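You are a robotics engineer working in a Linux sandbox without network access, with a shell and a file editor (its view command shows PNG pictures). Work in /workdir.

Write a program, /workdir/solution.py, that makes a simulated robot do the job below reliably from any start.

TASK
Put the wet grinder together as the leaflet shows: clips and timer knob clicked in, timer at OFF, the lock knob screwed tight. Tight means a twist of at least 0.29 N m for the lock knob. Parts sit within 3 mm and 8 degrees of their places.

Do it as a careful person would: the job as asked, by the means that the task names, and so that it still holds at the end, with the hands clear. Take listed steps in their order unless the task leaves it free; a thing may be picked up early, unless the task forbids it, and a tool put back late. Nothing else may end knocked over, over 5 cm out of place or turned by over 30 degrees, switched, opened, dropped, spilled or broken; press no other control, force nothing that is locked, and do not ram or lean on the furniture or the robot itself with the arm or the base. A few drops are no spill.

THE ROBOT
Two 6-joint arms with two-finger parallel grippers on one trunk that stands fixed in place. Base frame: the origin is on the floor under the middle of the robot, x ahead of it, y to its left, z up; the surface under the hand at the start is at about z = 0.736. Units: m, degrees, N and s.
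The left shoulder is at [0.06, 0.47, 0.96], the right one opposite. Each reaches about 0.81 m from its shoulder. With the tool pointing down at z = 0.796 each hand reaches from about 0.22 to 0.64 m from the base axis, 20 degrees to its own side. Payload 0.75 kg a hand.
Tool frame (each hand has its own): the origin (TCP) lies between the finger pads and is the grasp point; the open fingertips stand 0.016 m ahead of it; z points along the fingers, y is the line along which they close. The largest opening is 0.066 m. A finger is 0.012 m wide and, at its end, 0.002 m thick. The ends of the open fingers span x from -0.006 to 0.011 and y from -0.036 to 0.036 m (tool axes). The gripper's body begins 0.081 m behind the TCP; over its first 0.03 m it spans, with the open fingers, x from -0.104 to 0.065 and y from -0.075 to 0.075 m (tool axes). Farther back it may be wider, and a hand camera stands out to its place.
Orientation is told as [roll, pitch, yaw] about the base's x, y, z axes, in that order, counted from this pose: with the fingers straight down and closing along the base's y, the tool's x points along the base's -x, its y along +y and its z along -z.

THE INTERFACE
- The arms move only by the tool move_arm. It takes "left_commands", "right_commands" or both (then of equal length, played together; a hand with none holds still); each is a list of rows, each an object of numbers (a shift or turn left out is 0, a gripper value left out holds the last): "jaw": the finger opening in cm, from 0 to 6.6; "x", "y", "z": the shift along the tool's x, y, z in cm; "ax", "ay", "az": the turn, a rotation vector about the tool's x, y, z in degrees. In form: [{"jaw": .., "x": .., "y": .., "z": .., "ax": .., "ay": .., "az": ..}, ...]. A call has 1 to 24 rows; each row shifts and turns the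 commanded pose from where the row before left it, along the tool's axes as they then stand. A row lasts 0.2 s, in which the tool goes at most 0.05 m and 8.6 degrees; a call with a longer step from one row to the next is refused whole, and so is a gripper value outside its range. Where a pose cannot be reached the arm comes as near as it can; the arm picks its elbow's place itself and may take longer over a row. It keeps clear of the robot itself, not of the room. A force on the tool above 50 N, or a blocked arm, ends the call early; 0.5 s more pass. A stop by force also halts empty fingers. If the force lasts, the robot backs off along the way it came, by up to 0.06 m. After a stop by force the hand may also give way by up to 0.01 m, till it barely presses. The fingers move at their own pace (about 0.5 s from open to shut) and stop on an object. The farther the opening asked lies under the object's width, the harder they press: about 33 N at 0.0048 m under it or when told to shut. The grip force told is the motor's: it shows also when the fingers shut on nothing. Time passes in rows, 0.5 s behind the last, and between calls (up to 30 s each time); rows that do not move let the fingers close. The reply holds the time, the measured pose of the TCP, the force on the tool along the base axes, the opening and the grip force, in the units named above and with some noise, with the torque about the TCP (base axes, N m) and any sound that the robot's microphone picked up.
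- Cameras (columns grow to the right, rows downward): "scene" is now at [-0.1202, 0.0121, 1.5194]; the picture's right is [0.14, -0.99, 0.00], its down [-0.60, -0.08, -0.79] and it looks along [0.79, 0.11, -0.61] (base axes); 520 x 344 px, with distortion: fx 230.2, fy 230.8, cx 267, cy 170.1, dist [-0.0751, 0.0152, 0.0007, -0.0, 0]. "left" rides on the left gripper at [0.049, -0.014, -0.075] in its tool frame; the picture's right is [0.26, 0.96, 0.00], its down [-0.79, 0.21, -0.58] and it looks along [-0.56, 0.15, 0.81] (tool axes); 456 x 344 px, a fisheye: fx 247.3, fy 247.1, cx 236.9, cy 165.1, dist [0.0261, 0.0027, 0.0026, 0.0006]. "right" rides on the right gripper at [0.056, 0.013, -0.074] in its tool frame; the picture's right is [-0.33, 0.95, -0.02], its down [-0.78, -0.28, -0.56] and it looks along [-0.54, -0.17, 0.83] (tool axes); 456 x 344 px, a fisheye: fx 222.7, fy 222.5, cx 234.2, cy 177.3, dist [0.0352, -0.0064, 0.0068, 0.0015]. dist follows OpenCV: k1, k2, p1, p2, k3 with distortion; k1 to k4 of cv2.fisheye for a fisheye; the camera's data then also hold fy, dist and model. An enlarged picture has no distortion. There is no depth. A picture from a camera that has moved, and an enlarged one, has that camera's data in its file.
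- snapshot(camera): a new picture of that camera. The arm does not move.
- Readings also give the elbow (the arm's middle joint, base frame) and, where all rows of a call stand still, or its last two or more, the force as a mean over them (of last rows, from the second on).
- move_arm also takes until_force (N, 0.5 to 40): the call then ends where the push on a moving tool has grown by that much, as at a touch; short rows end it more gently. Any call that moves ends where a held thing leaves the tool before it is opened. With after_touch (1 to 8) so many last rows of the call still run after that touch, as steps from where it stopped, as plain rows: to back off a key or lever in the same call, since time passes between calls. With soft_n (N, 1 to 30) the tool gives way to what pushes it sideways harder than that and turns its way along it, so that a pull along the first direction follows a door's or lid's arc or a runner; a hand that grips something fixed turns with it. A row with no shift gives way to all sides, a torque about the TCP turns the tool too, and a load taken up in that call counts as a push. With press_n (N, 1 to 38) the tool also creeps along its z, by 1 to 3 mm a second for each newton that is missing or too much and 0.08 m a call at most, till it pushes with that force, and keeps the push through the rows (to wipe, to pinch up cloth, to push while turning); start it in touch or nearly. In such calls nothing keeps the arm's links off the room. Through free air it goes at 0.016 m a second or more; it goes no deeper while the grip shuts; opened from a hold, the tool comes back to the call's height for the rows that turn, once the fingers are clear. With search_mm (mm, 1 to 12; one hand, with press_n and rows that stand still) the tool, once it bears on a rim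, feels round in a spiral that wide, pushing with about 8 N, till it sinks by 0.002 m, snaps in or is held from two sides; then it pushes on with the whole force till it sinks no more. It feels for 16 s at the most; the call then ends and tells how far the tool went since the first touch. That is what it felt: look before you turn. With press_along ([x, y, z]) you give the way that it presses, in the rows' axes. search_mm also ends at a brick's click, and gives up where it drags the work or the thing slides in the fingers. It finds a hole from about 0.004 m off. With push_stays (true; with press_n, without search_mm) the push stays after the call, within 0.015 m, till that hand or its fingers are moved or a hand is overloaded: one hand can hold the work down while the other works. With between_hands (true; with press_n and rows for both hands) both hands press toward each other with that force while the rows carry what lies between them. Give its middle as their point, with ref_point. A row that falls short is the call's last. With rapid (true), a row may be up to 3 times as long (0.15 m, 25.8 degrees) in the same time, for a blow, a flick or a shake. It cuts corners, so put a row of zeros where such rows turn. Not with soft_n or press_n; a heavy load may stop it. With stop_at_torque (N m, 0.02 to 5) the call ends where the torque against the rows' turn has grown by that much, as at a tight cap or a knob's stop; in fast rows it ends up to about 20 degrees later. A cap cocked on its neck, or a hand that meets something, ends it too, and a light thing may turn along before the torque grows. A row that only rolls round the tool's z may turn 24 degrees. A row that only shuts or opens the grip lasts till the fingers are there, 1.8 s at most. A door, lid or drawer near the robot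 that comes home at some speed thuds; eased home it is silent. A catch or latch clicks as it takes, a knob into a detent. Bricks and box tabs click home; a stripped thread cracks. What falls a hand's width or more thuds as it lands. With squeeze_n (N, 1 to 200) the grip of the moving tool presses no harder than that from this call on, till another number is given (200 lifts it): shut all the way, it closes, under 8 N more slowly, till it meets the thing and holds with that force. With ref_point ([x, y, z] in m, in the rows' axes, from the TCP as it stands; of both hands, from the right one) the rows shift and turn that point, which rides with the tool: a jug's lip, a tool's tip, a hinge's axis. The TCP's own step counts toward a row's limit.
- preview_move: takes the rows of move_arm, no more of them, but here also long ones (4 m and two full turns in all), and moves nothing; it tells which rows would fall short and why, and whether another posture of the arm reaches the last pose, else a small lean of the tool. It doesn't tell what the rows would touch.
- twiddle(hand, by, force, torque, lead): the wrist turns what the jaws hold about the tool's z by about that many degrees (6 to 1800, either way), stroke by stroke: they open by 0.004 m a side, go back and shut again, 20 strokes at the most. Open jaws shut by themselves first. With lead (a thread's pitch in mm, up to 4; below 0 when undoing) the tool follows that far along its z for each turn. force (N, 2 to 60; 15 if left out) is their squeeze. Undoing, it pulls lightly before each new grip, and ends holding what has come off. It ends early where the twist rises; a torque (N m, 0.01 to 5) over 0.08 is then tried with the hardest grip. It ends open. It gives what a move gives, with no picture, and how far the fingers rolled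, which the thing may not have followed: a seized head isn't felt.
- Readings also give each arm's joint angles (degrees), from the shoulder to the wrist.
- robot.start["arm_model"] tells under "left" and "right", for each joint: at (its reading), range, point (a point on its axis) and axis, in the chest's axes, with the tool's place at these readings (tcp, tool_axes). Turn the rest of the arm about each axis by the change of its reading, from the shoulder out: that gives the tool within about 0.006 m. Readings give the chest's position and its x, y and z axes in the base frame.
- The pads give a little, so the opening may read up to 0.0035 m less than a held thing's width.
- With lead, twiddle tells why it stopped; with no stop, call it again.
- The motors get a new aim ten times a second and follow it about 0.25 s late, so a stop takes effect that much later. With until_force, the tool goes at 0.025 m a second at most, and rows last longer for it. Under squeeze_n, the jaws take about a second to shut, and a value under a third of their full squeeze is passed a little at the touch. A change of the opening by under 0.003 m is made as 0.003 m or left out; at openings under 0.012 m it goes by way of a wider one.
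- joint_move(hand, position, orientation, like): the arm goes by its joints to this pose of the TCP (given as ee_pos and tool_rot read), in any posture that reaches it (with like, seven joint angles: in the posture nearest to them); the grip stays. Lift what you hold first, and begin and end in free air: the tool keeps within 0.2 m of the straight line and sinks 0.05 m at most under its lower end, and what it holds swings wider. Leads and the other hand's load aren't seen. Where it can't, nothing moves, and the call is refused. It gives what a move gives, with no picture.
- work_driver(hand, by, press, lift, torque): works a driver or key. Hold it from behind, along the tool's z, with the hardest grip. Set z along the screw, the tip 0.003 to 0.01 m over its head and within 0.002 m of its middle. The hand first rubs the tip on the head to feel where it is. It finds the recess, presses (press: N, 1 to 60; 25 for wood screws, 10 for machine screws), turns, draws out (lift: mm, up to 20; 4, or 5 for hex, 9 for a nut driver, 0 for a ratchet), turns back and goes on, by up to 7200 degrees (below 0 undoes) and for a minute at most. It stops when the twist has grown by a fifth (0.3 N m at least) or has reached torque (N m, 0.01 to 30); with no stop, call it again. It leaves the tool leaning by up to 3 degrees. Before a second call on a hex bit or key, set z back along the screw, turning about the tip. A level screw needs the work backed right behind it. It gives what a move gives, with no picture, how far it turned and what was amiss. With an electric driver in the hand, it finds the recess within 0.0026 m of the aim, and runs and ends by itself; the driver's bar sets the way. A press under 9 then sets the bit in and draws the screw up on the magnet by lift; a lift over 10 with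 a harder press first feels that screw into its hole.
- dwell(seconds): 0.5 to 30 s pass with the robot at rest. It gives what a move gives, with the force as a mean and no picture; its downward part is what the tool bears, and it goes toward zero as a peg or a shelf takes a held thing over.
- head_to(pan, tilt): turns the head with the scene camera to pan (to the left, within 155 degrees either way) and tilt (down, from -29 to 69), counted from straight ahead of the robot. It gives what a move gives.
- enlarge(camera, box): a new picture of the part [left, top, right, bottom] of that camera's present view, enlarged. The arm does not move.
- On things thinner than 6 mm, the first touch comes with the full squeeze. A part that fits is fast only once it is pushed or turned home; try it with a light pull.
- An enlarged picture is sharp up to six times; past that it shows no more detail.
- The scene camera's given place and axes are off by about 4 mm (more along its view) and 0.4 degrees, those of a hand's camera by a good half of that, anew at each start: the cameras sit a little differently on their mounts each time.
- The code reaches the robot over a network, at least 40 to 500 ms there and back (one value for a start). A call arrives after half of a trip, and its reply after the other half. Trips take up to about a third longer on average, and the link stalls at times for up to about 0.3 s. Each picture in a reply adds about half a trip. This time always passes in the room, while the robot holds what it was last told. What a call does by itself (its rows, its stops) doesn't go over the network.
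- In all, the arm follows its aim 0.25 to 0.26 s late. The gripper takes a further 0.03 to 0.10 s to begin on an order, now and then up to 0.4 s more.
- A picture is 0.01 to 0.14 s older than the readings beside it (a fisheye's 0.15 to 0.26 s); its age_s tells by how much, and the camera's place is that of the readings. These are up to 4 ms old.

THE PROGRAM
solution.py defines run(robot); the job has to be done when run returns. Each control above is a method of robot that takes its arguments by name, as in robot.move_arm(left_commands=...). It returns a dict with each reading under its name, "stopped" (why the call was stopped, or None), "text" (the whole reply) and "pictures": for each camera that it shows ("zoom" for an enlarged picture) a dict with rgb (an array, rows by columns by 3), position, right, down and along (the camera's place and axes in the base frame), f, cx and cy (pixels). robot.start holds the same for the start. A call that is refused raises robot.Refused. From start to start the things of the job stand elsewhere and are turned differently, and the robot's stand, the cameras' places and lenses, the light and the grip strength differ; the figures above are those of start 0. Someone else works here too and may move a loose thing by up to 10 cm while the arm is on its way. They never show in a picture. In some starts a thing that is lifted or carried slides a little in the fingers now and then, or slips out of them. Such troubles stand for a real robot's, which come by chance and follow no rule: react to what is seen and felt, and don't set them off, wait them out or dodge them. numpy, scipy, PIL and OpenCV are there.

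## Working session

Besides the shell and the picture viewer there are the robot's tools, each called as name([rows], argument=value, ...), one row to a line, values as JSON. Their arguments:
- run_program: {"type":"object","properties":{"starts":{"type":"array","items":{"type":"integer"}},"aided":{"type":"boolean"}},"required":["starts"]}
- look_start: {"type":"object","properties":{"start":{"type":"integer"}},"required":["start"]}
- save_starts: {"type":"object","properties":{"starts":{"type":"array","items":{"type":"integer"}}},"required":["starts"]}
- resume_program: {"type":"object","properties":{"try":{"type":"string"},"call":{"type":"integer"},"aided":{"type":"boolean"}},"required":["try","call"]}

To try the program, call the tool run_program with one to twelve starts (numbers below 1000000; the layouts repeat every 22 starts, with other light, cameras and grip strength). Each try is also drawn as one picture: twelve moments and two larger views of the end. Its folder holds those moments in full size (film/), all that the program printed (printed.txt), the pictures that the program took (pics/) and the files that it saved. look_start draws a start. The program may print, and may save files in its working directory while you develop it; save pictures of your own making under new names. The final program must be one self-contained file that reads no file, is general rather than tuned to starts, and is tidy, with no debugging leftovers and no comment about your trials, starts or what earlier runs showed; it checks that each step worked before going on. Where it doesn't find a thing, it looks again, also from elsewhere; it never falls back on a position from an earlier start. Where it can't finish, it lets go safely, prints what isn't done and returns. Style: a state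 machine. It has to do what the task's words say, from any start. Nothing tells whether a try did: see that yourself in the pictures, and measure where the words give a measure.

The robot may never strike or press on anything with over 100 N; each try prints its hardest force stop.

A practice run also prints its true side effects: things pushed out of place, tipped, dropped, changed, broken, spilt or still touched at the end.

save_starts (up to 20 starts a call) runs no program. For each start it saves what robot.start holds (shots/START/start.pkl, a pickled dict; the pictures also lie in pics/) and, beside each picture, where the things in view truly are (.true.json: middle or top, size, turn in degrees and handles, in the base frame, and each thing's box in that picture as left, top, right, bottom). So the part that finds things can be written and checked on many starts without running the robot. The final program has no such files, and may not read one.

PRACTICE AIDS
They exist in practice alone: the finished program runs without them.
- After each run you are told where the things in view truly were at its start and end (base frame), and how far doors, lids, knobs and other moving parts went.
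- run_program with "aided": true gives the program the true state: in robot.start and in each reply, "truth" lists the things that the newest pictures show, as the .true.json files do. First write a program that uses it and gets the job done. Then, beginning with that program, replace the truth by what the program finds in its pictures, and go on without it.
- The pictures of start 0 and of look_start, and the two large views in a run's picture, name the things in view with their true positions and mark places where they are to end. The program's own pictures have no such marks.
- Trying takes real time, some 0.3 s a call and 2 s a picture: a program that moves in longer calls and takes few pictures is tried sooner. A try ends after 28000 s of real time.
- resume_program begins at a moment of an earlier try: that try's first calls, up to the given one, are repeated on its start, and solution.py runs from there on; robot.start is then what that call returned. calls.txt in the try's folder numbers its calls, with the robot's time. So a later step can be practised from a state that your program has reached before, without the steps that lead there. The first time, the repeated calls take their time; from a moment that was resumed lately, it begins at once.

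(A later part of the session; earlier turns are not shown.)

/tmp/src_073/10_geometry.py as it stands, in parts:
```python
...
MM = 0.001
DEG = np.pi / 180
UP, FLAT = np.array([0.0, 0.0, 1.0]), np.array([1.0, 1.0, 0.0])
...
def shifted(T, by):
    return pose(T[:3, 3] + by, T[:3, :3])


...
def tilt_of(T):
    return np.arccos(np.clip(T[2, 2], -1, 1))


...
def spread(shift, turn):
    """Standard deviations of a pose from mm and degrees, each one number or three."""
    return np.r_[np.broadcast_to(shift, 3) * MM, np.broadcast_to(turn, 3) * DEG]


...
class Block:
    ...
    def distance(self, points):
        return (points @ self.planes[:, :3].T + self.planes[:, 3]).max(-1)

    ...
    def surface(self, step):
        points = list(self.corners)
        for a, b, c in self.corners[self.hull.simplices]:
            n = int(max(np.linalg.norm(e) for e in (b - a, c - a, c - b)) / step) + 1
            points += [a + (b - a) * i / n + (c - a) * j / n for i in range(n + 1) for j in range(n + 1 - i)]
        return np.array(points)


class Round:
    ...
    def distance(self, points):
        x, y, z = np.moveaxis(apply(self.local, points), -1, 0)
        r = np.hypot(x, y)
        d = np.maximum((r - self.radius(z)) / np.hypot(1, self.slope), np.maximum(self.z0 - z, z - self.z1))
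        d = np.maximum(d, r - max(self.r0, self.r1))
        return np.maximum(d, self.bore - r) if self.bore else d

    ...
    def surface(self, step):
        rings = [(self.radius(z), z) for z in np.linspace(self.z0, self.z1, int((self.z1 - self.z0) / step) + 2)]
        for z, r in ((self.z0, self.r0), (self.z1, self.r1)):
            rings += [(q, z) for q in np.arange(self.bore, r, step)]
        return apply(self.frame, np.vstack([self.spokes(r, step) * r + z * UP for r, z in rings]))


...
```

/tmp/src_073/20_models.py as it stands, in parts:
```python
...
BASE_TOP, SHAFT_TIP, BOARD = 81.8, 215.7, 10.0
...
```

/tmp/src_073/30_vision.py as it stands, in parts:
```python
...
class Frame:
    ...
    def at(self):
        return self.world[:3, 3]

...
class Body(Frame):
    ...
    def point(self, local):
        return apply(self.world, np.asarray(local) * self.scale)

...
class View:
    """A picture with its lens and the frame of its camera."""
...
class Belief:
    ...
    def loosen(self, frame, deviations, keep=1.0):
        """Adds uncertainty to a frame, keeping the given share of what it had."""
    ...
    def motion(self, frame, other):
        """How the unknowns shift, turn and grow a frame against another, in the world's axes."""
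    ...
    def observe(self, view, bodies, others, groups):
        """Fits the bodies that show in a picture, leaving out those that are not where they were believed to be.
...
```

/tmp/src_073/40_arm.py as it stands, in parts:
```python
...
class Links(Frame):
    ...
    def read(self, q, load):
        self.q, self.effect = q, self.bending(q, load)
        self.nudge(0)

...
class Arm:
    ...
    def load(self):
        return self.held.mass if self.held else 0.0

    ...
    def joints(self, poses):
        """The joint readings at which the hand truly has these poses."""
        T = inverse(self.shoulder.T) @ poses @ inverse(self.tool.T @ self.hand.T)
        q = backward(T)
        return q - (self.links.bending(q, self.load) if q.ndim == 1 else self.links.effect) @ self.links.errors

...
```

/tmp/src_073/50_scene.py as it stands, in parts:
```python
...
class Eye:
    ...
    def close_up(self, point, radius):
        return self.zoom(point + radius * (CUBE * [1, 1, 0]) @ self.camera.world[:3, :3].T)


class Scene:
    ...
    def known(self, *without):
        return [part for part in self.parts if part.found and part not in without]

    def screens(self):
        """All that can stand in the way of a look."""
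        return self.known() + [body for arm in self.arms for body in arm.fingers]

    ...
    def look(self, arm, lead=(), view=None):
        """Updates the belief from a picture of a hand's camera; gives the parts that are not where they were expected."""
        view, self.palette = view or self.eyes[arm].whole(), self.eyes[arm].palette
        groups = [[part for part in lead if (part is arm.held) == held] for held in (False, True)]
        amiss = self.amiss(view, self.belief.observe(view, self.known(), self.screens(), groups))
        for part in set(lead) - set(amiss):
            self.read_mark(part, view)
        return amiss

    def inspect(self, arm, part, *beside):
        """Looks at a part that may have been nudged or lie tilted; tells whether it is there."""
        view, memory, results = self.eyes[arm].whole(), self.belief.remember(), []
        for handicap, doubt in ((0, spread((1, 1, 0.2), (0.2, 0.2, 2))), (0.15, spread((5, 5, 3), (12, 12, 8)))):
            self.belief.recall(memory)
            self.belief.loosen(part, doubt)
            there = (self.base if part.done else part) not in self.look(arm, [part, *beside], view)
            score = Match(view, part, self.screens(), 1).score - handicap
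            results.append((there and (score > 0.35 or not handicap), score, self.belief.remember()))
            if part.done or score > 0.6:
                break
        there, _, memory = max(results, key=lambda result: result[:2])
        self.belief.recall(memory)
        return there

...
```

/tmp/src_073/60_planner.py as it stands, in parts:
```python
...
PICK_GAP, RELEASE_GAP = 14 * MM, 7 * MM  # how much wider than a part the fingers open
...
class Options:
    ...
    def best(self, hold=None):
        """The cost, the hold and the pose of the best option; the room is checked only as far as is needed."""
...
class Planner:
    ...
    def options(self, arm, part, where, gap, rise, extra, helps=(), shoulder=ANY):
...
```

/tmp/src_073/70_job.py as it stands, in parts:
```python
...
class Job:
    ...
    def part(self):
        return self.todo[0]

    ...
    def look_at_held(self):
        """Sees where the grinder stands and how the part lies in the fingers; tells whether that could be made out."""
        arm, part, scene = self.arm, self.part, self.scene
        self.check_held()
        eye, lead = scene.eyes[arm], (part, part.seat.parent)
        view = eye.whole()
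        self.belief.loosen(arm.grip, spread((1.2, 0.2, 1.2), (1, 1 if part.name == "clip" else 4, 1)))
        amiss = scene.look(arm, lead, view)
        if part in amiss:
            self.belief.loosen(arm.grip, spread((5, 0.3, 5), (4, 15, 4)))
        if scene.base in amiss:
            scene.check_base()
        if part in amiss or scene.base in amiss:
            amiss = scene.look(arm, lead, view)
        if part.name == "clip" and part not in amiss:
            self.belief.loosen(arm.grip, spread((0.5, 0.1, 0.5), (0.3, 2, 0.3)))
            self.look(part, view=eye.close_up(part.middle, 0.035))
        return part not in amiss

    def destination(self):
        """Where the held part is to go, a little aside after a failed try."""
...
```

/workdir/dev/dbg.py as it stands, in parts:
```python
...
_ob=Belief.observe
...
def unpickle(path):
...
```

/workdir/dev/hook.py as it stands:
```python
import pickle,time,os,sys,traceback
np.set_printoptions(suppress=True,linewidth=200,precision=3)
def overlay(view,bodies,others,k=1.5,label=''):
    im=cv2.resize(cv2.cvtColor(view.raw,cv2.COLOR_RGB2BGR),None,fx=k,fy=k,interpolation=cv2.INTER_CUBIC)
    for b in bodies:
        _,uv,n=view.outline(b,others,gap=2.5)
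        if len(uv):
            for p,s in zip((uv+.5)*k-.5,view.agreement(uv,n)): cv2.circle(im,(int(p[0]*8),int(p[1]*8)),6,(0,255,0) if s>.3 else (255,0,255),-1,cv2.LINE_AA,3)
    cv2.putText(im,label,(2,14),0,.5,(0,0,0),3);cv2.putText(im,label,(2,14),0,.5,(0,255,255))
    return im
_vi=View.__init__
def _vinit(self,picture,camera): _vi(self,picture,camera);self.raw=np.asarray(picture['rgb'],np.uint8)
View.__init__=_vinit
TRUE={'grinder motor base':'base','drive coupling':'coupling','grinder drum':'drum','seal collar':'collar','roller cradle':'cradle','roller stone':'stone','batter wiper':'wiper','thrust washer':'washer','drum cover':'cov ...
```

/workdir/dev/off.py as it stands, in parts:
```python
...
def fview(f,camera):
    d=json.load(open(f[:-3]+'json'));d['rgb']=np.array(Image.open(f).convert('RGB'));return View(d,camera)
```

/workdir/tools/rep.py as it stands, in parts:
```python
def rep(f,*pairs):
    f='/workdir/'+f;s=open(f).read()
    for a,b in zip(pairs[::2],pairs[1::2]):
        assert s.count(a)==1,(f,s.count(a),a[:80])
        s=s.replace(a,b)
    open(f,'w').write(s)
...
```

View /tmp/m.png

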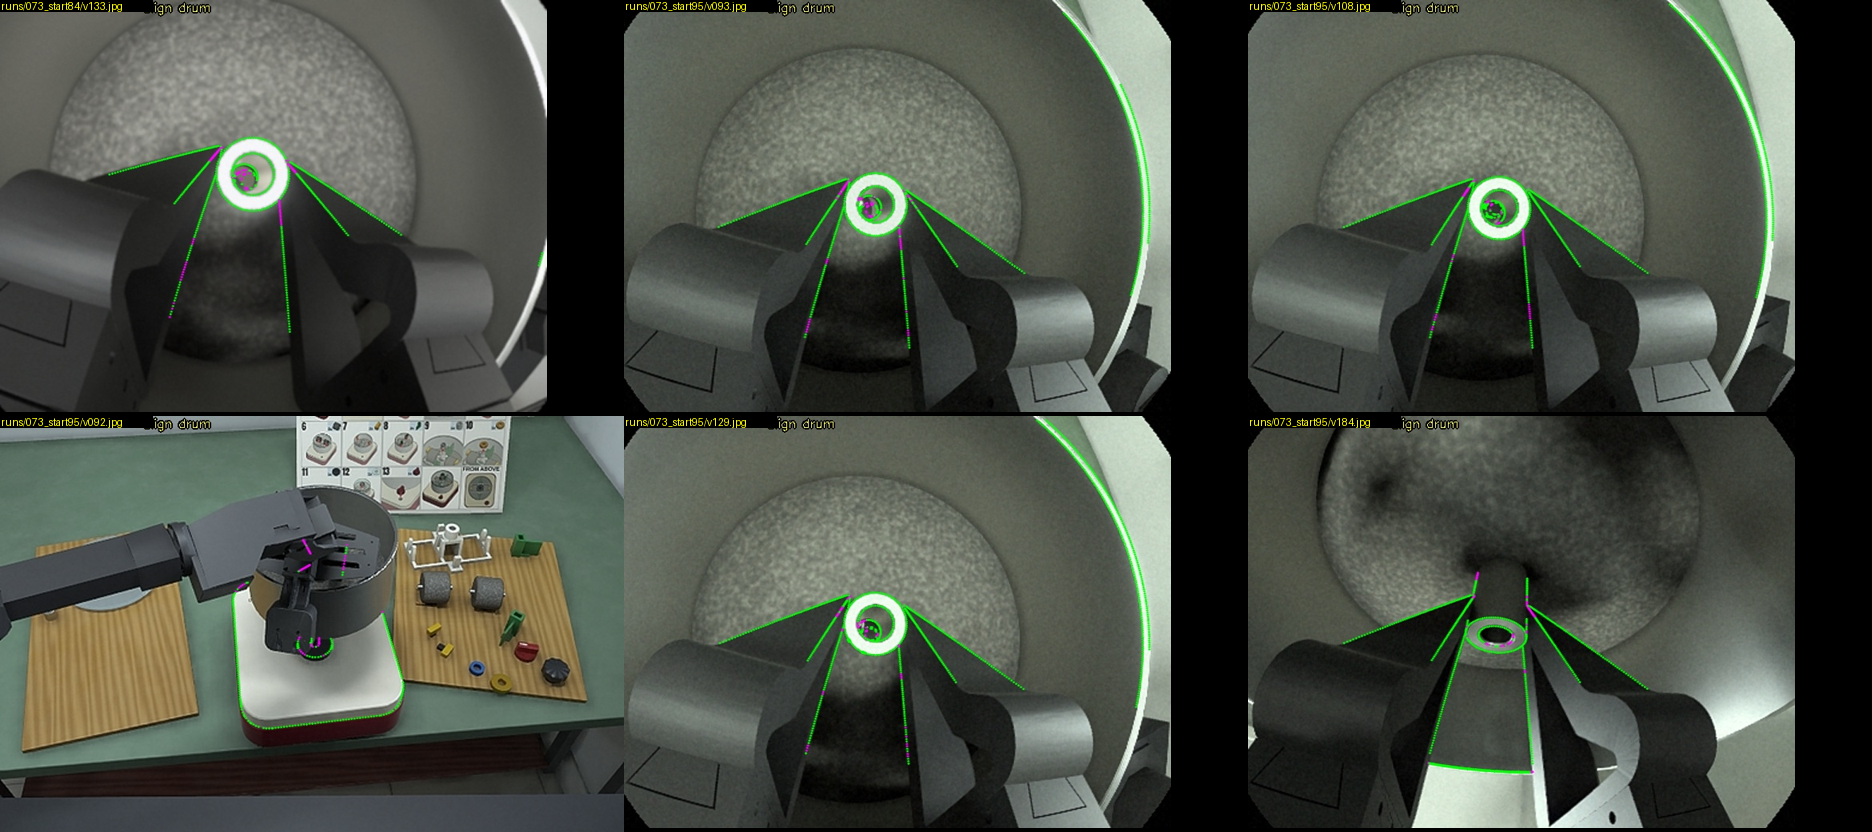

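```bash
cd /workdir && cat dev/off.py; sed -n '/^class View/,/^class Belief/p' src/30_vision.py; grep -n -A12 "def palm_shape" src/20_models.py
```

```text
import glob
for f in sorted(glob.glob('/workdir/src/*.py'))+['/workdir/dev/hook.py','/workdir/dev/dbg.py']: exec(compile(open(f).read(),f,'exec'))
def note(*w): print(*w)
def ck(run,n): return unpickle(sorted(glob.glob('/workdir/runs/%s/ck_%s*'%(run,n)))[-1])
import json
from PIL import Image
def fview(f,camera):
    d=json.load(open(f[:-3]+'json'));d['rgb']=np.array(Image.open(f).convert('RGB'));return View(d,camera)
class View:
    """A picture with its lens and the frame of its camera."""

    def __init__(self, picture, camera):
        self.camera = camera
        self.rgb = cv2.GaussianBlur(np.asarray(picture["rgb"], np.float32), (0, 0), 0.8)
        self.size = np.array(self.rgb.shape[1::-1])
        self.focus = np.array([picture["f"], picture.get("fy", picture["f"])])
        self.centre = np.array([picture["cx"], picture["cy"]]) - 0.5
        self.lens, self.dist = picture.get("model"), picture.get("dist")
        tone = np.log(self.rgb + 25)
        self.tone = tone + 0.7 * (tone - tone.mean(2, keepdims=True))
        self.fields = {}

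    def pixels(self, seen):
        """Picture positions of points that are given in the camera's axes."""
        if self.lens == "fisheye":
            r = np.hypot(seen[..., :1], seen[..., 1:2]) + 1e-12
            a = np.minimum(np.arctan2(r, seen[..., 2:]), 1.5)
            flat = seen[..., :2] * (a / r * np.polyval(np.r_[self.dist[::-1], 1], a * a))
        else:
            flat = seen[..., :2] / np.maximum(seen[..., 2:], 1e-3)
            if self.lens:
                k1, k2, p1, p2, k3 = self.dist
                x, y = flat[..., 0], flat[..., 1]
                rr = x * x + y * y
                gain = 1 + rr * (k1 + rr * (k2 + rr * k3))
                flat = np.stack([x * gain + 2 * p1 * x * y + p2 * (rr + 2 * x * x),
                                 y * gain + 2 * p2 * x * y + p1 * (rr + 2 * y * y)], -1)
        return flat * self.focus + self.centre

    def project(self, points):
        return self.pixels(apply(inverse(self.camera.world), points))

    def shows(self, uv, margin=3):
        inside = ((uv > margin) & (uv < self.size - 1 - margin)).all(-1)
        if self.lens == "fisheye":
            inside &= (((uv - self.centre) / self.focus) ** 2).sum(-1) < 1.04
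        return inside

    def pixel_size(self, point):
        return np.linalg.norm(point - self.camera.at) / self.focus[0]

    def field(self, blur):
        """Edge directions as doubled angles, with a length near 1 on clear edges."""
        if blur not in self.fields:
            gx, gy = (cv2.Scharr(self.tone, -1, *d) / 32 for d in ((1, 0), (0, 1)))
            xx, yy, xy = (gx * gx).sum(2), (gy * gy).sum(2), (gx * gy).sum(2)
            field = np.dstack([xx - yy, 2 * xy]) / (xx + yy + 0.04 ** 2)[..., None]
            self.fields[blur] = cv2.GaussianBlur(field, (0, 0), blur) if blur else field
        return self.fields[blur]

    def unhidden(self, points, bodies):
        keep, eye = self.shows(self.project(points)), self.camera.at
        for body in bodies:
            if keep.any():
                keep[keep] = ~body.hides(points[keep], eye)
        return keep

    def outline(self, body, others=(), gap=3.0):
        """The body's visible edge points (own axes), their picture positions and their normals there."""
        every = max(1, round(gap * self.pixel_size(body.middle) / Shape.SPACING))
        points, along, lifted = body.shape.outline(body.local(self.camera.at), every)
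        keep = self.unhidden(body.point(lifted), [other for other in others if other is not body])
        points, along = points[keep], along[keep]
        uv = self.project(body.point(points))
        run = unit(self.project(body.point(points + 0.1 * MM * along)) - uv)
        return points, uv, run[:, ::-1] * [1, -1]

    def colours(self, part, others):
        """The picture's colours at the points of a part that show."""
        points, eye = part.cloud() / part.scale, part.local(self.camera.at)
        points = part.point(points[~part.shape.hides(points + MM * unit(eye - points), eye)])
        return sample(self.rgb, self.project(points[self.unhidden(points, [other for other in others if other is not part])]))

    def agreement(self, uv, normals, blur=0):
        return (sample(self.field(blur), uv) * doubled(normals)).sum(-1)

    def best_shift(self, uv, normals, span, blur):
        """The shift in pixels at which an outline fits best, and its score there."""
        corner = np.floor(uv.min(0)).astype(int)
        cell = np.round(uv - corner).astype(int)
        w, h = cell.max(0) + 1
        stamp = np.zeros((h, w, 2), np.float32)
        np.add.at(stamp, (cell[:, 1], cell[:, 0]), doubled(normals) / (len(uv) + 10))
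        move = np.float32([[1, 0, span - corner[0]], [0, 1, span - corner[1]]])
        area = cv2.warpAffine(self.field(blur), move, (w + 2 * span, h + 2 * span), flags=cv2.INTER_NEAREST)
        _, score, _, spot = cv2.minMaxLoc(cv2.matchTemplate(area, stamp, cv2.TM_CCORR))
        return np.array(spot) - span, score

    def crossings(self, uv, normals, span):
        """Offsets and weights of the three clearest edges along each normal."""
        steps = np.arange(-span - 1.5, span + 1.6, 0.5)
        line = uv[:, None] + steps[:, None] * normals[:, None]
        side = (normals[:, ::-1] * [1, -1])[:, None]
        tone = sum(sample(self.tone, line + k * side) for k in (-1.3, 0, 1.3)) / 3
        slope = np.linalg.norm(tone[:, 2:] - tone[:, :-2], axis=2)
        a, b, c = slope[:, :-2], slope[:, 1:-1], slope[:, 2:]
        offset = steps[2:-2] + 0.25 * (a - c) / np.minimum(a - 2 * b + c, -1e-9)
        aligned = self.agreement(line[:, 2:-2], normals[:, None])
        weight = np.where((b >= a) & (b > c) & (aligned > 0.1), aligned * b / (b + 0.05), 0)
        best = np.argsort(-weight, axis=1)[:, :3]
        return np.take_along_axis(offset, best, 1), np.take_along_axis(weight, best, 1)


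class Match:
    """The edges that a picture shows within a span (pixels) of a body's outline."""

    def __init__(self, view, body, others, span):
        self.view, self.body, self.span = view, body, span
        self.points, self.uv, self.normals = view.outline(body, others)
        self.count = len(self.points)
        self.offsets, self.weights = view.crossings(self.uv, self.normals, np.ceil(span))
        self.score = view.agreement(self.uv, self.normals).sum() / (self.count + 1)

    def gaps(self):
        """How far each point now lies from its likeliest edge, and the weight of that measurement."""
        moved = self.view.project(self.body.point(self.points)) - self.uv
        gaps = self.offsets - (moved * self.normals).sum(1)[:, None]
        trust = self.weights / (1 + (gaps / (0.6 * self.span)) ** 2) ** 2
        pick = np.arange(self.count), trust.argmax(1)
        noise = np.hypot(0.5, 0.25 * MM / self.view.pixel_size(self.body.middle))
        return gaps[pick], trust[pick] / noise ** 2 / (1 + trust[pick].sum() / 30)

    def evidence(self, flow):
        """What the gaps tell of the body's motion, given that blur and shadows make an outline a little too large or small."""
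        gaps, weights = self.gaps()
        stiffness, force = (flow.T * weights) @ flow, (gaps * weights) @ flow
        swelling = stiffness[6] / (stiffness[6, 6] + (self.body.shape.reach / (0.25 * MM)) ** 2)
        return stiffness - np.outer(swelling, stiffness[6]), force - swelling * force[6]


class Belief:
15:def palm_shape(camera):
16-    """The gripper behind its fingers, with the hand camera that stands out to the given place."""
17-    x, y, z = camera / MM
18-    bracket = loft((-92, -106, -100, -24, 24), (-108, -114, -56, -24, 24), (-140, -114, -30, -24, 24), drawn=False)
19-    return Shape(bracket, *[box(*sides, drawn=False) for sides in (
20-        (-40, 24, -76, 76, -108, -81), (-60, 30, -30, 30, -160, -108), (-40, 40, -45, 45, -240, -160),
21-        (24, x + 12, y - 12, y + 12, z - 24, z + 8))])
22-
23-
24-DECK = Shape(box(-300, 185, -620, 620, 400, 845, drawn=False))
25-
26-
27-# ---------------------------------------------------------------- the grinder
```

```bash
cd /workdir && cat > /tmp/a.py <<'E'
exec(open('/workdir/dev/off.py').read())
import sys
k=0
for d in sorted(glob.glob('/workdir/runs/0[5-7]*'))[int(sys.argv[1])::2]:
    fs=sorted(glob.glob(d+'/ck_*align_drum*'))
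    if not fs or int(d.split('/')[-1][:3])<56: continue
    n=int(fs[0].split('ck_')[1][:3])
    J=unpickle(fs[0]);S=J.scene;B=J.belief;a=J.arm;p=J.part
    hz=d+'/pics/%03d_zoom.png'%(n+1);hp=d+'/pics/%03d_%s.png'%(n+2,a.side)
    if not os.path.exists(hz): print(d,'nopic');continue
    last=[l for l in open(d+'/log.txt').read().split('== release drum')[0].splitlines() if ' insert ' in l and '==' not in l][-1].split('insert ')[1].split('] [')[0]
    H=fview(hz,S.head.camera);V=fview(hp,a.camera)
    B.loosen(S.base, spread((0.5, 0.5, 0.1), (0, 0, 0.3)))
    _ob(B,H,[x for x in S.parts if x.done],S.screens(),[])
    B.loosen(a.grip, spread((1.2, 0.2, 1.2), (1, 4, 1)))
    _ob(B,V,[p],S.screens(),[[p]])
    def sd():
        M=B.motion(p,S.base)[:3];return (np.sqrt(np.diag(M@B.cov@M.T))/MM).round(1)
    before=p.at-S.base.at;s0=sd()
    scr=S.screens()+[a.palm]
    m=_ob(B,H,[p],scr,[[p]])
    print(d[14:],'shift',((p.at-S.base.at-before)/MM).round(1),'score %.2f/%d'%(m[p].score,m[p].count),s0,sd(),'final',last)
    cv2.imwrite('/tmp/hd_%s.jpg'%d[14:],overlay(H,[p],scr))
E
(python /tmp/a.py 0 > /tmp/o0 2>&1 & python /tmp/a.py 1 > /tmp/o1 2>&1; wait); cat /tmp/o0 /tmp/o1 | sort | cut -c1-150
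```

```text
                                ~~~~~^^^^^^^^^^^^^
    H=fview(hz,S.head.camera);V=fview(hp,a.camera)
  File "/tmp/a.py", line 12, in <module>
  File "<string>", line 8, in fview
/workdir/runs/056_start12 nopic
/workdir/runs/056_start14 nopic
/workdir/runs/056_start16 nopic
/workdir/runs/057_start18 nopic
/workdir/runs/057_start20 nopic
/workdir/runs/058_start37 nopic
/workdir/runs/058_start42 nopic
/workdir/runs/060_start46 nopic
/workdir/runs/060_start52 nopic
/workdir/runs/060_start64 nopic
/workdir/runs/065_start67 nopic
/workdir/runs/065_start71 nopic
/workdir/runs/065_start73 nopic
/workdir/runs/071_start75 nopic
/workdir/runs/071_start77 nopic
/workdir/runs/071_start79 nopic
/workdir/runs/073_start83 nopic
/workdir/runs/073_start95 nopic
FileNotFoundError: [Errno 2] No such file or directory: '/workdir/runs/056_start13/pics/098_left.json'
Traceback (most recent call last):
```

```bash
cd /workdir && ls runs/073_start95/pics | tr '\n' ' ' | sed 's/[0-9]*_[a-z]*.json//g' | cut -c1-900; ls runs/073_start95/pics | wc -l; sed -n 88,96p runs/073_start95/calls.txt; cat runs/073_start95/pics/$(ls runs/073_start95/pics | grep json | sed -n 30p) | cut -c1-600
```

```text
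 000_left.png  000_right.png  000_scene.png  005_scene.png  006_zoom.png  007_zoom.png  008_zoom.png  009_zoom.png  010_zoom.png  012_zoom.png  013_zoom.png  014_zoom.png  017_left.png  019_left.png  022_left.png  024_left.png  029_right.png  032_right.png  034_right.png  037_right.png  043_left.png  045_left.png  052_left.png  056_left.png  060_left.png  064_left.png  067_left.png  073_right.png  081_right.png  093_right.png  098_left.png  100_left.png  114_zoom.png  115_left.png  119_left.png  131_zoom.png  132_zoom.png  133_left.png  142_zoom.png  143_zoom.png  144_left.png  145_zoom.png  154_zoom.png  155_zoom.png  156_left.png  165_zoom.png  166_zoom.png  167_left.png  178_zoom.png  179_zoom.png  180_left.png  190_zoom.png  200_left.png  202_left.png  205_left.png  218_zoom.png  219_left.png  230_left.png  233_zoom.png  234_zoom.png  235_zoom.png  237_right.png  243_right.png  251_r
298
88 172.9 s move_arm
89 178.3 s move_arm
90 183.8 s move_arm
91 185.7 s move_arm
92 185.9 s enlarge
93 186.3 s snapshot
94 192.2 s move_arm
95 193.1 s move_arm
96 193.3 s snapshot
{"position": [0.3753, -0.1061, 0.8958], "right": [-0.9106, 0.4016, 0.0974], "down": [0.2397, 0.3212, 0.9161], "along": [0.3367, 0.8576, -0.3888], "f": 226.7, "cx": 235.4, "cy": 165.2, "fy": 226.5, "dist": [0.0566, -0.0132, 0.007, 0.0009], "model": "fisheye", "age_s": 0.203}
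```

```bash
cd /workdir && cat >> dev/off.py <<'E'
def jview(d,n,camera):
    w=pickle.load(open(d+'/w%03d.pkl'%n,'rb'));L=w['lens']
    im=cv2.resize(cv2.imread(d+'/v%03d.jpg'%n)[...,::-1],None,fx=1/1.5,fy=1/1.5,interpolation=cv2.INTER_AREA)
    return View(dict(rgb=im,f=L['focus'][0],fy=L['focus'][1],cx=L['centre'][0]+.5,cy=L['centre'][1]+.5,model=L['lens'],dist=L['dist']),camera)
E
cat > /tmp/a.py <<'E'
exec(open('/workdir/dev/off.py').read())
import sys
k=0
for d in sorted(glob.glob('/workdir/runs/0[5-7]*'))[int(sys.argv[1])::2]:
    fs=sorted(glob.glob(d+'/ck_*align_drum*'))
    if not fs or int(d.split('/')[-1][:3])<56: continue
    n=int(fs[0].split('ck_')[1][:3])
    J=unpickle(fs[0]);S=J.scene;B=J.belief;a=J.arm;p=J.part
    last=[l for l in open(d+'/log.txt').read().split('== release drum')[0].splitlines() if ' insert ' in l and '==' not in l][-1].split('insert ')[1].split('] [')[0]
    H=jview(d,n+1,S.head.camera);V=jview(d,n+2,a.camera)
    B.loosen(S.base, spread((0.5, 0.5, 0.1), (0, 0, 0.3)))
    _ob(B,H,[x for x in S.parts if x.done],S.screens(),[])
    B.loosen(a.grip, spread((1.2, 0.2, 1.2), (1, 4, 1)))
    _ob(B,V,[p],S.screens(),[[p]])
    def sd():
        M=B.motion(p,S.base)[:3];return (np.sqrt(np.diag(M@B.cov@M.T))/MM).round(1)
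    before=p.at-S.base.at;s0=sd()
    scr=S.screens()+[a.palm]
    m=_ob(B,H,[p],scr,[[p]])
    print(d[14:],'shift',((p.at-S.base.at-before)/MM).round(1),'score %.2f/%d'%(m[p].score,m[p].count),s0,sd(),'final',last)
    cv2.imwrite('/tmp/hd_%s.jpg'%d[14:],overlay(H,[p],scr))
E
(python /tmp/a.py 0 > /tmp/o0 2>&1 & python /tmp/a.py 1 > /tmp/o1 2>&1; wait); cat /tmp/o0 /tmp/o1 | sort | tr -s ' ' | cut -c1-150
```

```text
056_start12 shift [ 1.9 -1.3 0.8] score 0.68/187 [1.9 2.5 3.6] [1.3 0.5 1.1] final 0 [1.1, -0.1, -1.2
056_start13 shift [-2.5 1.4 -8.2] score 0.58/300 [2.2 2.6 5.8] [1.2 0.5 1.3] final 2 [3.6, -2.8, 11.4
056_start14 shift [-0. 0.3 -4.8] score 0.77/288 [3. 2.8 7.3] [1.4 0.5 1.3] final 0 [1.7, -0.1, -1.2
056_start15 shift [ 1.5 -1.4 -0.1] score 0.79/345 [2.1 2. 2.7] [1.2 0.6 1.1] final 0 [0.337, -0.267, -0.537
056_start16 shift [ 2.3 -2.3 0.2] score 0.81/336 [2.2 2.3 3.3] [1.2 0.5 1.1] final 0 [0.884, 0.275, -0.654
057_start17 shift [ 0.6 -1.7 -0.8] score 0.83/340 [1.9 2. 2.9] [1.2 0.5 1.1] final 0 [1.3, -0.2, 1.7
057_start18 shift [ 2.8 -2.1 6.7] score 0.79/191 [2.3 3.1 6.3] [1.6 0.7 1.4] final 2 [8.8, -9.7, 100.2
057_start19 shift [-0. 0.6 -0.9] score 0.74/249 [2.5 3.6 6. ] [1.3 0.7 1.4] final 0 [0.6, -0.5, -1.4
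057_start20 shift [ 1. -1.6 0.3] score 0.81/171 [2.5 3.6 5.2] [1.4 0.5 1.3] final 0 [1.1, 0.6, -1.2
057_start21 shift [ 1.1 -1.2 -3.2] score 0.78/326 [2.3 2.8 4.9] [1.2 0.5 1.3] final 0 [1.9, -1.1, 1.6
058_start37 shift [-0.6 0.7 0.5] score 0.84/343 [2.1 2. 2.6] [1.1 0.5 1.1] final 0 [0.7, -1.1, -0.8
058_start40 shift [ 1.8 -1.3 -0.1] score 0.82/326 [2.3 2.6 6.9] [1.3 0.5 1.3] final 0 [2.0, 0.2, -1.1
058_start42 shift [0.8 0.1 2.2] score 0.76/170 [2.4 3.6 4.9] [1.4 0.5 1.3] final 0 [0.1, -0.7, -1.9
060_start46 shift [ 1.6 0.2 -2.7] score 0.77/295 [2.6 2.1 3.8] [1.5 0.5 1.4] final 0 [-0.769, -0.671, 0.695
060_start47 shift [ 1. -3.1 -2.4] score 0.77/339 [2.1 2.1 3.4] [1.3 0.5 1.2] final 0 [2.5, 0.3, 0.9
060_start52 shift [ 0.6 -0.8 -1.5] score 0.77/356 [1.9 1.9 2.5] [1.2 0.5 1.1] final 0 [0.087, -0.077, 0.687
060_start59 shift [ 0.5 -1.3 -2. ] score 0.79/346 [2.1 2. 2.8] [1.2 0.6 1.1] final 0 [0.644, -0.038, 0.678
060_start64 shift [ 0. -1. 1.4] score 0.75/172 [2.5 3.6 5.3] [1.4 0.5 1.3] final 0 [0.9, 0.1, -3.8
065_start66 shift [ 0.6 -0.6 -3.6] score 0.83/335 [2. 2.1 2.6] [1.2 0.5 1.1] final 0 [2.5, -2.6, 3.9
065_start67 shift [-0.1 1.1 -1.2] score 0.84/399 [2.4 2.6 6.2] [1.3 0.5 1.2] final 0 [2.1, -0.9, 0.8
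065_start70 shift [ 1.7 -2.2 -0.5] score 0.83/334 [2.1 2.3 3.2] [1.2 0.5 1.2] final 0 [0.673, 0.309, -0.83
065_start71 shift [ 0.8 -1.8 -0.9] score 0.77/340 [2. 2.1 3.1] [1.2 0.5 1.2] final 0 [0.4, -0.0, 1.1
065_start72 shift [ 0.6 -1.4 -0.1] score 0.85/337 [2.1 2.2 3.3] [1.2 0.5 1.2] final 0 [1.6, 0.3, 0.2
065_start73 shift [-0.8 0.4 -5.5] score 0.76/147 [1.8 2.3 3. ] [1.2 0.5 1.2] final 0 [1.7, -1.1, 3.0
071_start75 shift [ 0.3 -1.3 -4.5] score 0.78/319 [2.4 2.9 6.2] [1.3 0.5 1.3] final 0 [2.4, -0.9, 3.4
071_start76 shift [ 0.3 3.5 -3.6] score 0.73/277 [2.8 2.9 6. ] [1.3 0.5 1.4] final 0 [0.2, -1.2, 1.0
071_start77 shift [2.2 2.1 3.8] score 0.78/205 [2.3 2.9 4.4] [1.5 0.7 1.3] final 0 [0.4, -0.9, -3.7
071_start78 shift [-0.4 1. 0.4] score 0.83/332 [2.1 2.3 3.5] [1.2 0.5 1.2] final 0 [2.0, -0.8, -1.9
071_start79 shift [ 1.6 -0.9 0.3] score 0.78/223 [2.3 3.6 5.6] [1.4 0.6 1.4] final 0 [0.9, 0.1, -0.1
071_start80 shift [ 0.8 -0.1 -1.2] score 0.82/328 [2.4 2.7 6.8] [1.3 0.5 1.2] final 0 [1.7, -0.3, -0.4
073_start82 shift [ 1.8 -2.2 -1.4] score 0.78/335 [2.2 2.3 3.2] [1.2 0.5 1.1] final 0 [1.2, -0.9, -0.3
073_start83 shift [ 1.8 -3.7 0.4] score 0.78/335 [2. 2.2 3.2] [1.2 0.5 1.2] final 0 [1.0, 0.3, -1.9
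073_start84 shift [ 3. -1.8 8.9] score 0.77/228 [2.5 3.2 6.9] [1.6 0.7 1.4] final 2 [5.8, -7.6, 79.7
073_start87 shift [ 1.1 -2.5 -1.7] score 0.82/321 [2.2 2.9 4.6] [1.2 0.5 1.2] final 0 [1.6, 0.2, 1.6
073_start95 shift [-0.3 -0.9 -3. ] score 0.73/157 [1.9 2.6 3.4] [1.1 0.5 1.2] final 0 [3.5, 2.4, -3.4
```

```bash
cd /workdir && PYTHONPATH=tools python - <<'E'
from rep import rep
rep('src/50_scene.py','''        amiss = self.amiss(view, self.belief.observe(view, self.known(), self.screens(), groups))
''','''        bodies = [self.drum] if arm.held is self.drum else self.known()  # glimpses through the drum's bore mislead
        amiss = self.amiss(view, self.belief.observe(view, bodies, self.screens(), groups))
''','''    def inspect(self, arm, part, *beside):''','''    def watch(self, arm):
        """Sees from the head where a hand has a part that blocks its own camera's view."""
        view = self.head.close_up(arm.held.at - 0.06 * UP, 0.27)
        self.belief.observe(view, [arm.held, self.base], self.screens() + [arm.palm], [[arm.held]])

    def inspect(self, arm, part, *beside):''')
rep('src/70_job.py','''            self.look(part, view=eye.close_up(part.middle, 0.035))
''','''            self.look(part, view=eye.close_up(part.middle, 0.035))
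        if part is scene.drum and part not in amiss:
            scene.watch(arm)
''')
E
awk '$1>=28 && $1<=131' runs/073_start85/log.txt | grep -v "  look\|== recover\|== choose" | cut -c1-125; sed -n '/def pull_base/,/# states: one part/p' src/70_job.py | tail -n +13
```

```text
31 58s == pull_base coupling cpu 22 mem 485
33 66s TROUBLE the base is not where it was
37 73s == pull_base coupling cpu 25 mem 485
43 84s at grip [-0.409, 0.188, 0.687]
44 85s width 11.6 11.4
45 87s force [19.0, -1.2, -1.3] [29.9, 41.4, 74.8, 37.1, 51.7, -82.0]
47 88s pulled right [-24.9, 1.7, 0.0] [-21.8, -1.0, 0.0] [-1.0, 1.0, 0.0] 3.3
48 93s force [17.6, -0.4, -2.2] [32.0, 41.3, 74.9, 37.0, 61.1, -96.0]
50 94s pulled right [-46.5, 5.8, 0.0] [-48.4, 7.7, -0.0] [-0.335, 0.301, 0.0] 5.4
51 99s force [11.1, -7.0, -2.9] [37.6, 41.3, 75.3, 34.1, 72.5, -113.2]
53 100s pulled right [-73.3, 9.8, 0.0] [-75.9, 11.0, -0.0] [0.731, -0.026, 0.0] 7.0
56 104s == pull_base coupling cpu 28 mem 485
56 104s plan coupling right 1.5 34.8 False 0.0
56 104s == pick coupling cpu 30 mem 485
60 112s at grip [0.0, -0.2, 1.0]
61 114s width 52.3 52.3
62 115s == carry coupling cpu 30 mem 485
63 120s == align coupling cpu 30 mem 485
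64 120s align [-0.2, 1.5, -2.6, 0.6, 0.1, -0.2] [-0.222, 0.069, -0.037, 0.269, 0.35, -0.143]
66 123s == insert coupling cpu 31 mem 485
67 125s insert 0 [-0.4, 0.5, -2.8] [3.6, 2.4, 7.3]
68 127s insert 0 [-0.5, 0.7, -3.9] [2.7, 2.9, 5.9]
69 130s insert 0 [0.4, 0.9, -1.1] [-0.2, 0.4, 8.2]
69 130s == release coupling cpu 31 mem 485
73 134s seated coupling True [0.316, 0.147, -0.168, -0.294, 0.144, -0.018]
73 134s == tick_off coupling cpu 31 mem 485
73 134s plan drum right 11.8 29.3 False 0.0
73 134s == pick drum cpu 32 mem 485
83 156s at grip [-0.4, 3.3, 9.4]
83 156s TROUBLE the fingers did not get hold of the drum
88 166s plan drum right 14.0 29.4 False 0.0
88 166s == pick drum cpu 34 mem 485
97 186s at grip [0.1, 2.8, 9.3]
97 186s TROUBLE the fingers did not get hold of the drum
102 196s plan drum right 16.3 29.5 False 0.0
102 196s == pick drum cpu 36 mem 485
111 214s at grip [0.1, 3.3, 10.3]
111 214s TROUBLE the fingers did not get hold of the drum
117 225s plan drum right 16.5 32.2 False 0.0
117 225s == pick drum cpu 38 mem 485
123 240s at grip [-0.0, -0.8, -1.9]
124 241s width 23.1 24.4
125 243s TROUBLE the right arm was stopped: stopped in row 6 (right hand): the force on the tool passed its limit at 50 N (th
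126 243s == carry drum cpu 39 mem 485
126 243s == carry drum cpu 39 mem 485
128 247s TROUBLE the right arm was stopped: stopped in row 3 (right hand): the force on the tool passed its limit at 50 N (th
129 247s == draw_near drum cpu 41 mem 485
131 251s TROUBLE the right arm was stopped: stopped in row 6 (right hand): the force on the tool passed its limit at 50 N (th
        arm.set_jaw(plan.width + 2 * PICK_GAP)
        self.jolt()
        arm.slide(shifted(arm.hand.world, 0.02 * UP - 0.07 * arm.hand.world[:3, 2]), 25 * MM)
        if not self.look(base):
            raise Trouble("the base has not followed the hand")
        self.pulls += 3 * (np.linalg.norm(base.at - before) < 10 * MM)
        return self.pull_base

    def tow(self, plan, shift):
        """Draws the base step by step; where it lags behind, harder and with a little lift."""
        arm, base, reach, extra = self.arm, self.scene.base, 25 * MM, np.zeros(3)
        for k in range(7):
            step = shift * min(1, reach / np.linalg.norm(shift))
            before, way = arm.tip(arm.hand.world), self.planner.towing(arm, step)
            if len(way) < 4:
                return
            arm.push(way, 12 * unit(step) + extra + max(extra @ unit(step), 0) * UP, gentle=True)
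            note("force", arm.force, arm.q / DEG)
            arm.relax()
            after, lost = arm.tip(arm.hand.world), arm.width < plan.width - 5 * MM
            moved, lag = (after - before) * FLAT, (arm.tip(arm.pose_at(way[-1])) - after) * FLAT
            reach, extra = 25 * MM + np.linalg.norm(moved), np.clip(extra + 0.35 * lag / MM, -6, 6)
            base.T = shifted(base.T, moved / (1 + lost))
            self.belief.loosen(base, spread([4, 4, 0] + lost * np.abs(moved) / (3 * MM), (0, 0, 4)))
            self.look(base)
            note("pulled", arm.side, step / MM, moved / MM, extra, yaw_of(base.world) / DEG)
            shift = self.planner.base_shift(0.008)
            if shift is None or lost or k and np.linalg.norm(moved) < 3 * MM:
                return

    # states: one part after the other
```

```bash
cd /workdir && cat > /tmp/a.py <<'E'
exec(open('/workdir/dev/off.py').read())
for d in sorted(glob.glob('/workdir/runs/0[5-7]*')):
    fs=sorted(glob.glob(d+'/ck_*pick_drum*'))
    if not fs or int(d.split('/')[-1][:3])<56: continue
    J=unpickle(fs[0]);S=J.scene;p=J.part;P=J.planner;a=J.arms[0]
    L=np.linalg.norm((S.base.at-a.root[:3,3])[:2])
    if L<0.61: continue
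    own=np.array([h.cost for h in p.kind.holds])
    o=P.options(a,p,p.seat.world,RELEASE_GAP,p.entry+7*MM,own)
    c,h,T=o.best()
    foot=S.base.point(S.base.shape.solids[1].surface(0.02))
    print(d[14:],'L %.3f'%L,'shaft',S.base.at[:2],'tipz %.3f'%S.base.point(SHAFT_TIP*MM*UP)[2],'over %.0f minx %.3f'%((np.polyval(S.front,foot[:,1])-foot[:,0]).max()/MM,foot[:,0].min()),'gap',[round(b.distance(foot,.05).min()/MM) for b in S.boards],'cost %.1f tilt %.0f'%(c,180-tilt_of(T)/DEG),(a.joints(T)/DEG)[1:3].round(),(a.joints(shifted(T,(p.entry+7*MM)*UP))/DEG)[1:3].round())
    if '85' in d[-2:]:
        for h in range(len(own)):
            c,_,T=o.best(h)
            print('   %.0f own %.1f foul %.1f c %.1f'%(np.degrees(np.arcsin(T[2,0])),own[h],P.fouling[a,p.kind][h],c),end=';')
        print()
E
python /tmp/a.py | tr -s ' '; python tools/mont.py /tmp/m.png 2 1 runs/073_start85/v088.jpg runs/073_start85/v081.jpg; grep -n -A12 "^def holds" src/20_models.py
```

```text
056_start14 L 0.614 shaft [ 0.442 -0.011] tipz 0.959 over 3 minx 0.317 gap [26, 30] cost 3.5 tilt 32 [39. 72.] [33. 56.]
057_start18 L 0.612 shaft [ 0.44 -0.01] tipz 0.973 over 14 minx 0.264 gap [8, 50] cost 3.0 tilt 33 [38. 72.] [33. 54.]
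057_start19 L 0.644 shaft [ 0.391 -0.083] tipz 0.963 over 23 minx 0.220 gap [43, 3] cost 7.9 tilt 32 [42. 65.] [38. 46.]
057_start20 L 0.623 shaft [ 0.461 -0.006] tipz 0.948 over 36 minx 0.293 gap [37, 14] cost 1.6 tilt 35 [41. 69.] [36. 55.]
058_start42 L 0.621 shaft [ 0.461 -0.004] tipz 0.947 over 35 minx 0.293 gap [33, 18] cost 1.5 tilt 35 [41. 70.] [35. 56.]
060_start64 L 0.619 shaft [ 0.46 -0.003] tipz 0.947 over 35 minx 0.291 gap [42, 15] cost 2.3 tilt 35 [41. 71.] [35. 57.]
071_start76 L 0.618 shaft [ 0.385 -0.055] tipz 0.962 over 32 minx 0.221 gap [45, 29] cost 6.8 tilt 32 [39. 72.] [34. 55.]
071_start77 L 0.628 shaft [ 0.456 -0.017] tipz 0.959 over 44 minx 0.288 gap [6, 50] cost 3.5 tilt 35 [39. 72.] [33. 57.]
071_start79 L 0.610 shaft [ 0.404 -0.034] tipz 0.966 over -3 minx 0.283 gap [1, 50] cost 4.7 tilt 35 [38. 72.] [33. 55.]
073_start84 L 0.623 shaft [ 0.443 -0.022] tipz 0.973 over 19 minx 0.263 gap [2, 50] cost 2.7 tilt 33 [37. 73.] [33. 55.]
073_start85 L 0.649 shaft [ 0.393 -0.087] tipz 0.965 over 20 minx 0.225 gap [49, 7] cost 10.7 tilt 35 [42. 65.] [38. 47.]
 40 own 1.0 foul 392.5 c 394.5; 37 own 0.9 foul 78.0 c 80.8; 35 own 0.8 foul 4.5 c 10.7; 32 own 0.7 foul 0.0 c 31.5; 30 own 0.6 foul 0.0 c 210.4; 27 own 0.5 foul 0.0 c inf; 25 own 0.4 foul 0.0 c inf; 22 own 0.3 foul 0.0 c inf; 20 own 0.2 foul 0.0 c inf; 17 own 0.2 foul 0.0 c inf; 15 own 0.1 foul 0.0 c inf; 12 own 0.1 foul 0.0 c inf; 10 own 0.1 foul 0.0 c inf; 7 own 0.0 foul 0.0 c inf; 5 own 0.0 foul 0.0 c inf; 2 own 0.0 foul 0.0 c inf; -0 own 0.0 foul 0.0 c inf; -3 own 0.0 foul 0.0 c inf; -5 own 0.0 foul 0.0 c inf; -8 own 0.0 foul 0.0 c inf; -10 own 0.1 foul 0.0 c inf; -13 own 0.1 foul 0.0 c inf; -15 own 0.1 foul 0.0 c inf; -18 own 0.2 foul 0.0 c inf; -20 own 0.2 foul 0.0 c inf; -23 own 0.3 foul 0.1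 c inf; -25 own 0.4 foul 2.8 c inf; -28 own 0.5 foul 55.3 c inf; -30 own 0.6 foul 245.9 c 262.1; -32 own 0.7 foul 265.5 c 272.3; -35 own 0.8 foul 218.9 c 221.8; -37 own 0.9 foul 404.9 c 406.4; -40 own 1.0 foul inf c inf;
109:def holds(point, width, lean, step=5, **how):
110-    return [Hold(point, width, a, **how) for a in np.arange(-lean, lean + 1, step)]
111-
112-
113-def clip_holds():
114-    """Holds on the ends of a clip's head; the slanting ones stay clear of what the clip may lie on."""
115-    slanting = [(a, np.cos(a * DEG), np.sin(a * DEG)) for a in (*range(8, 33, 4), *range(50, 131, 10))]
116-    return holds((0, 0, 19.5), 24.9, 16, 4, depth=4.5) + [
117-        Hold((s * (min(3.6 - 4.9 * abs(cos), 2.6) - 3 * sin), 0, 17.2 + 3.8 * cos), 24.9, s * a, depth=3,
118-             cost=20 * (a > 32))
119-        for a, cos, sin in slanting for s in (-1, 1)]
120-
121-Traceback (most recent call last):
  File "/workdir/tools/mont.py", line 6, in <module>
    ims=[Image.open(f).convert('RGB') for f in fs]
         ~~~~~~~~~~^^^
    fp = builtins.open(filename, "rb")
FileNotFoundError: [Errno 2] No such file or directory: 'runs/073_start85/v081.jpg'
```

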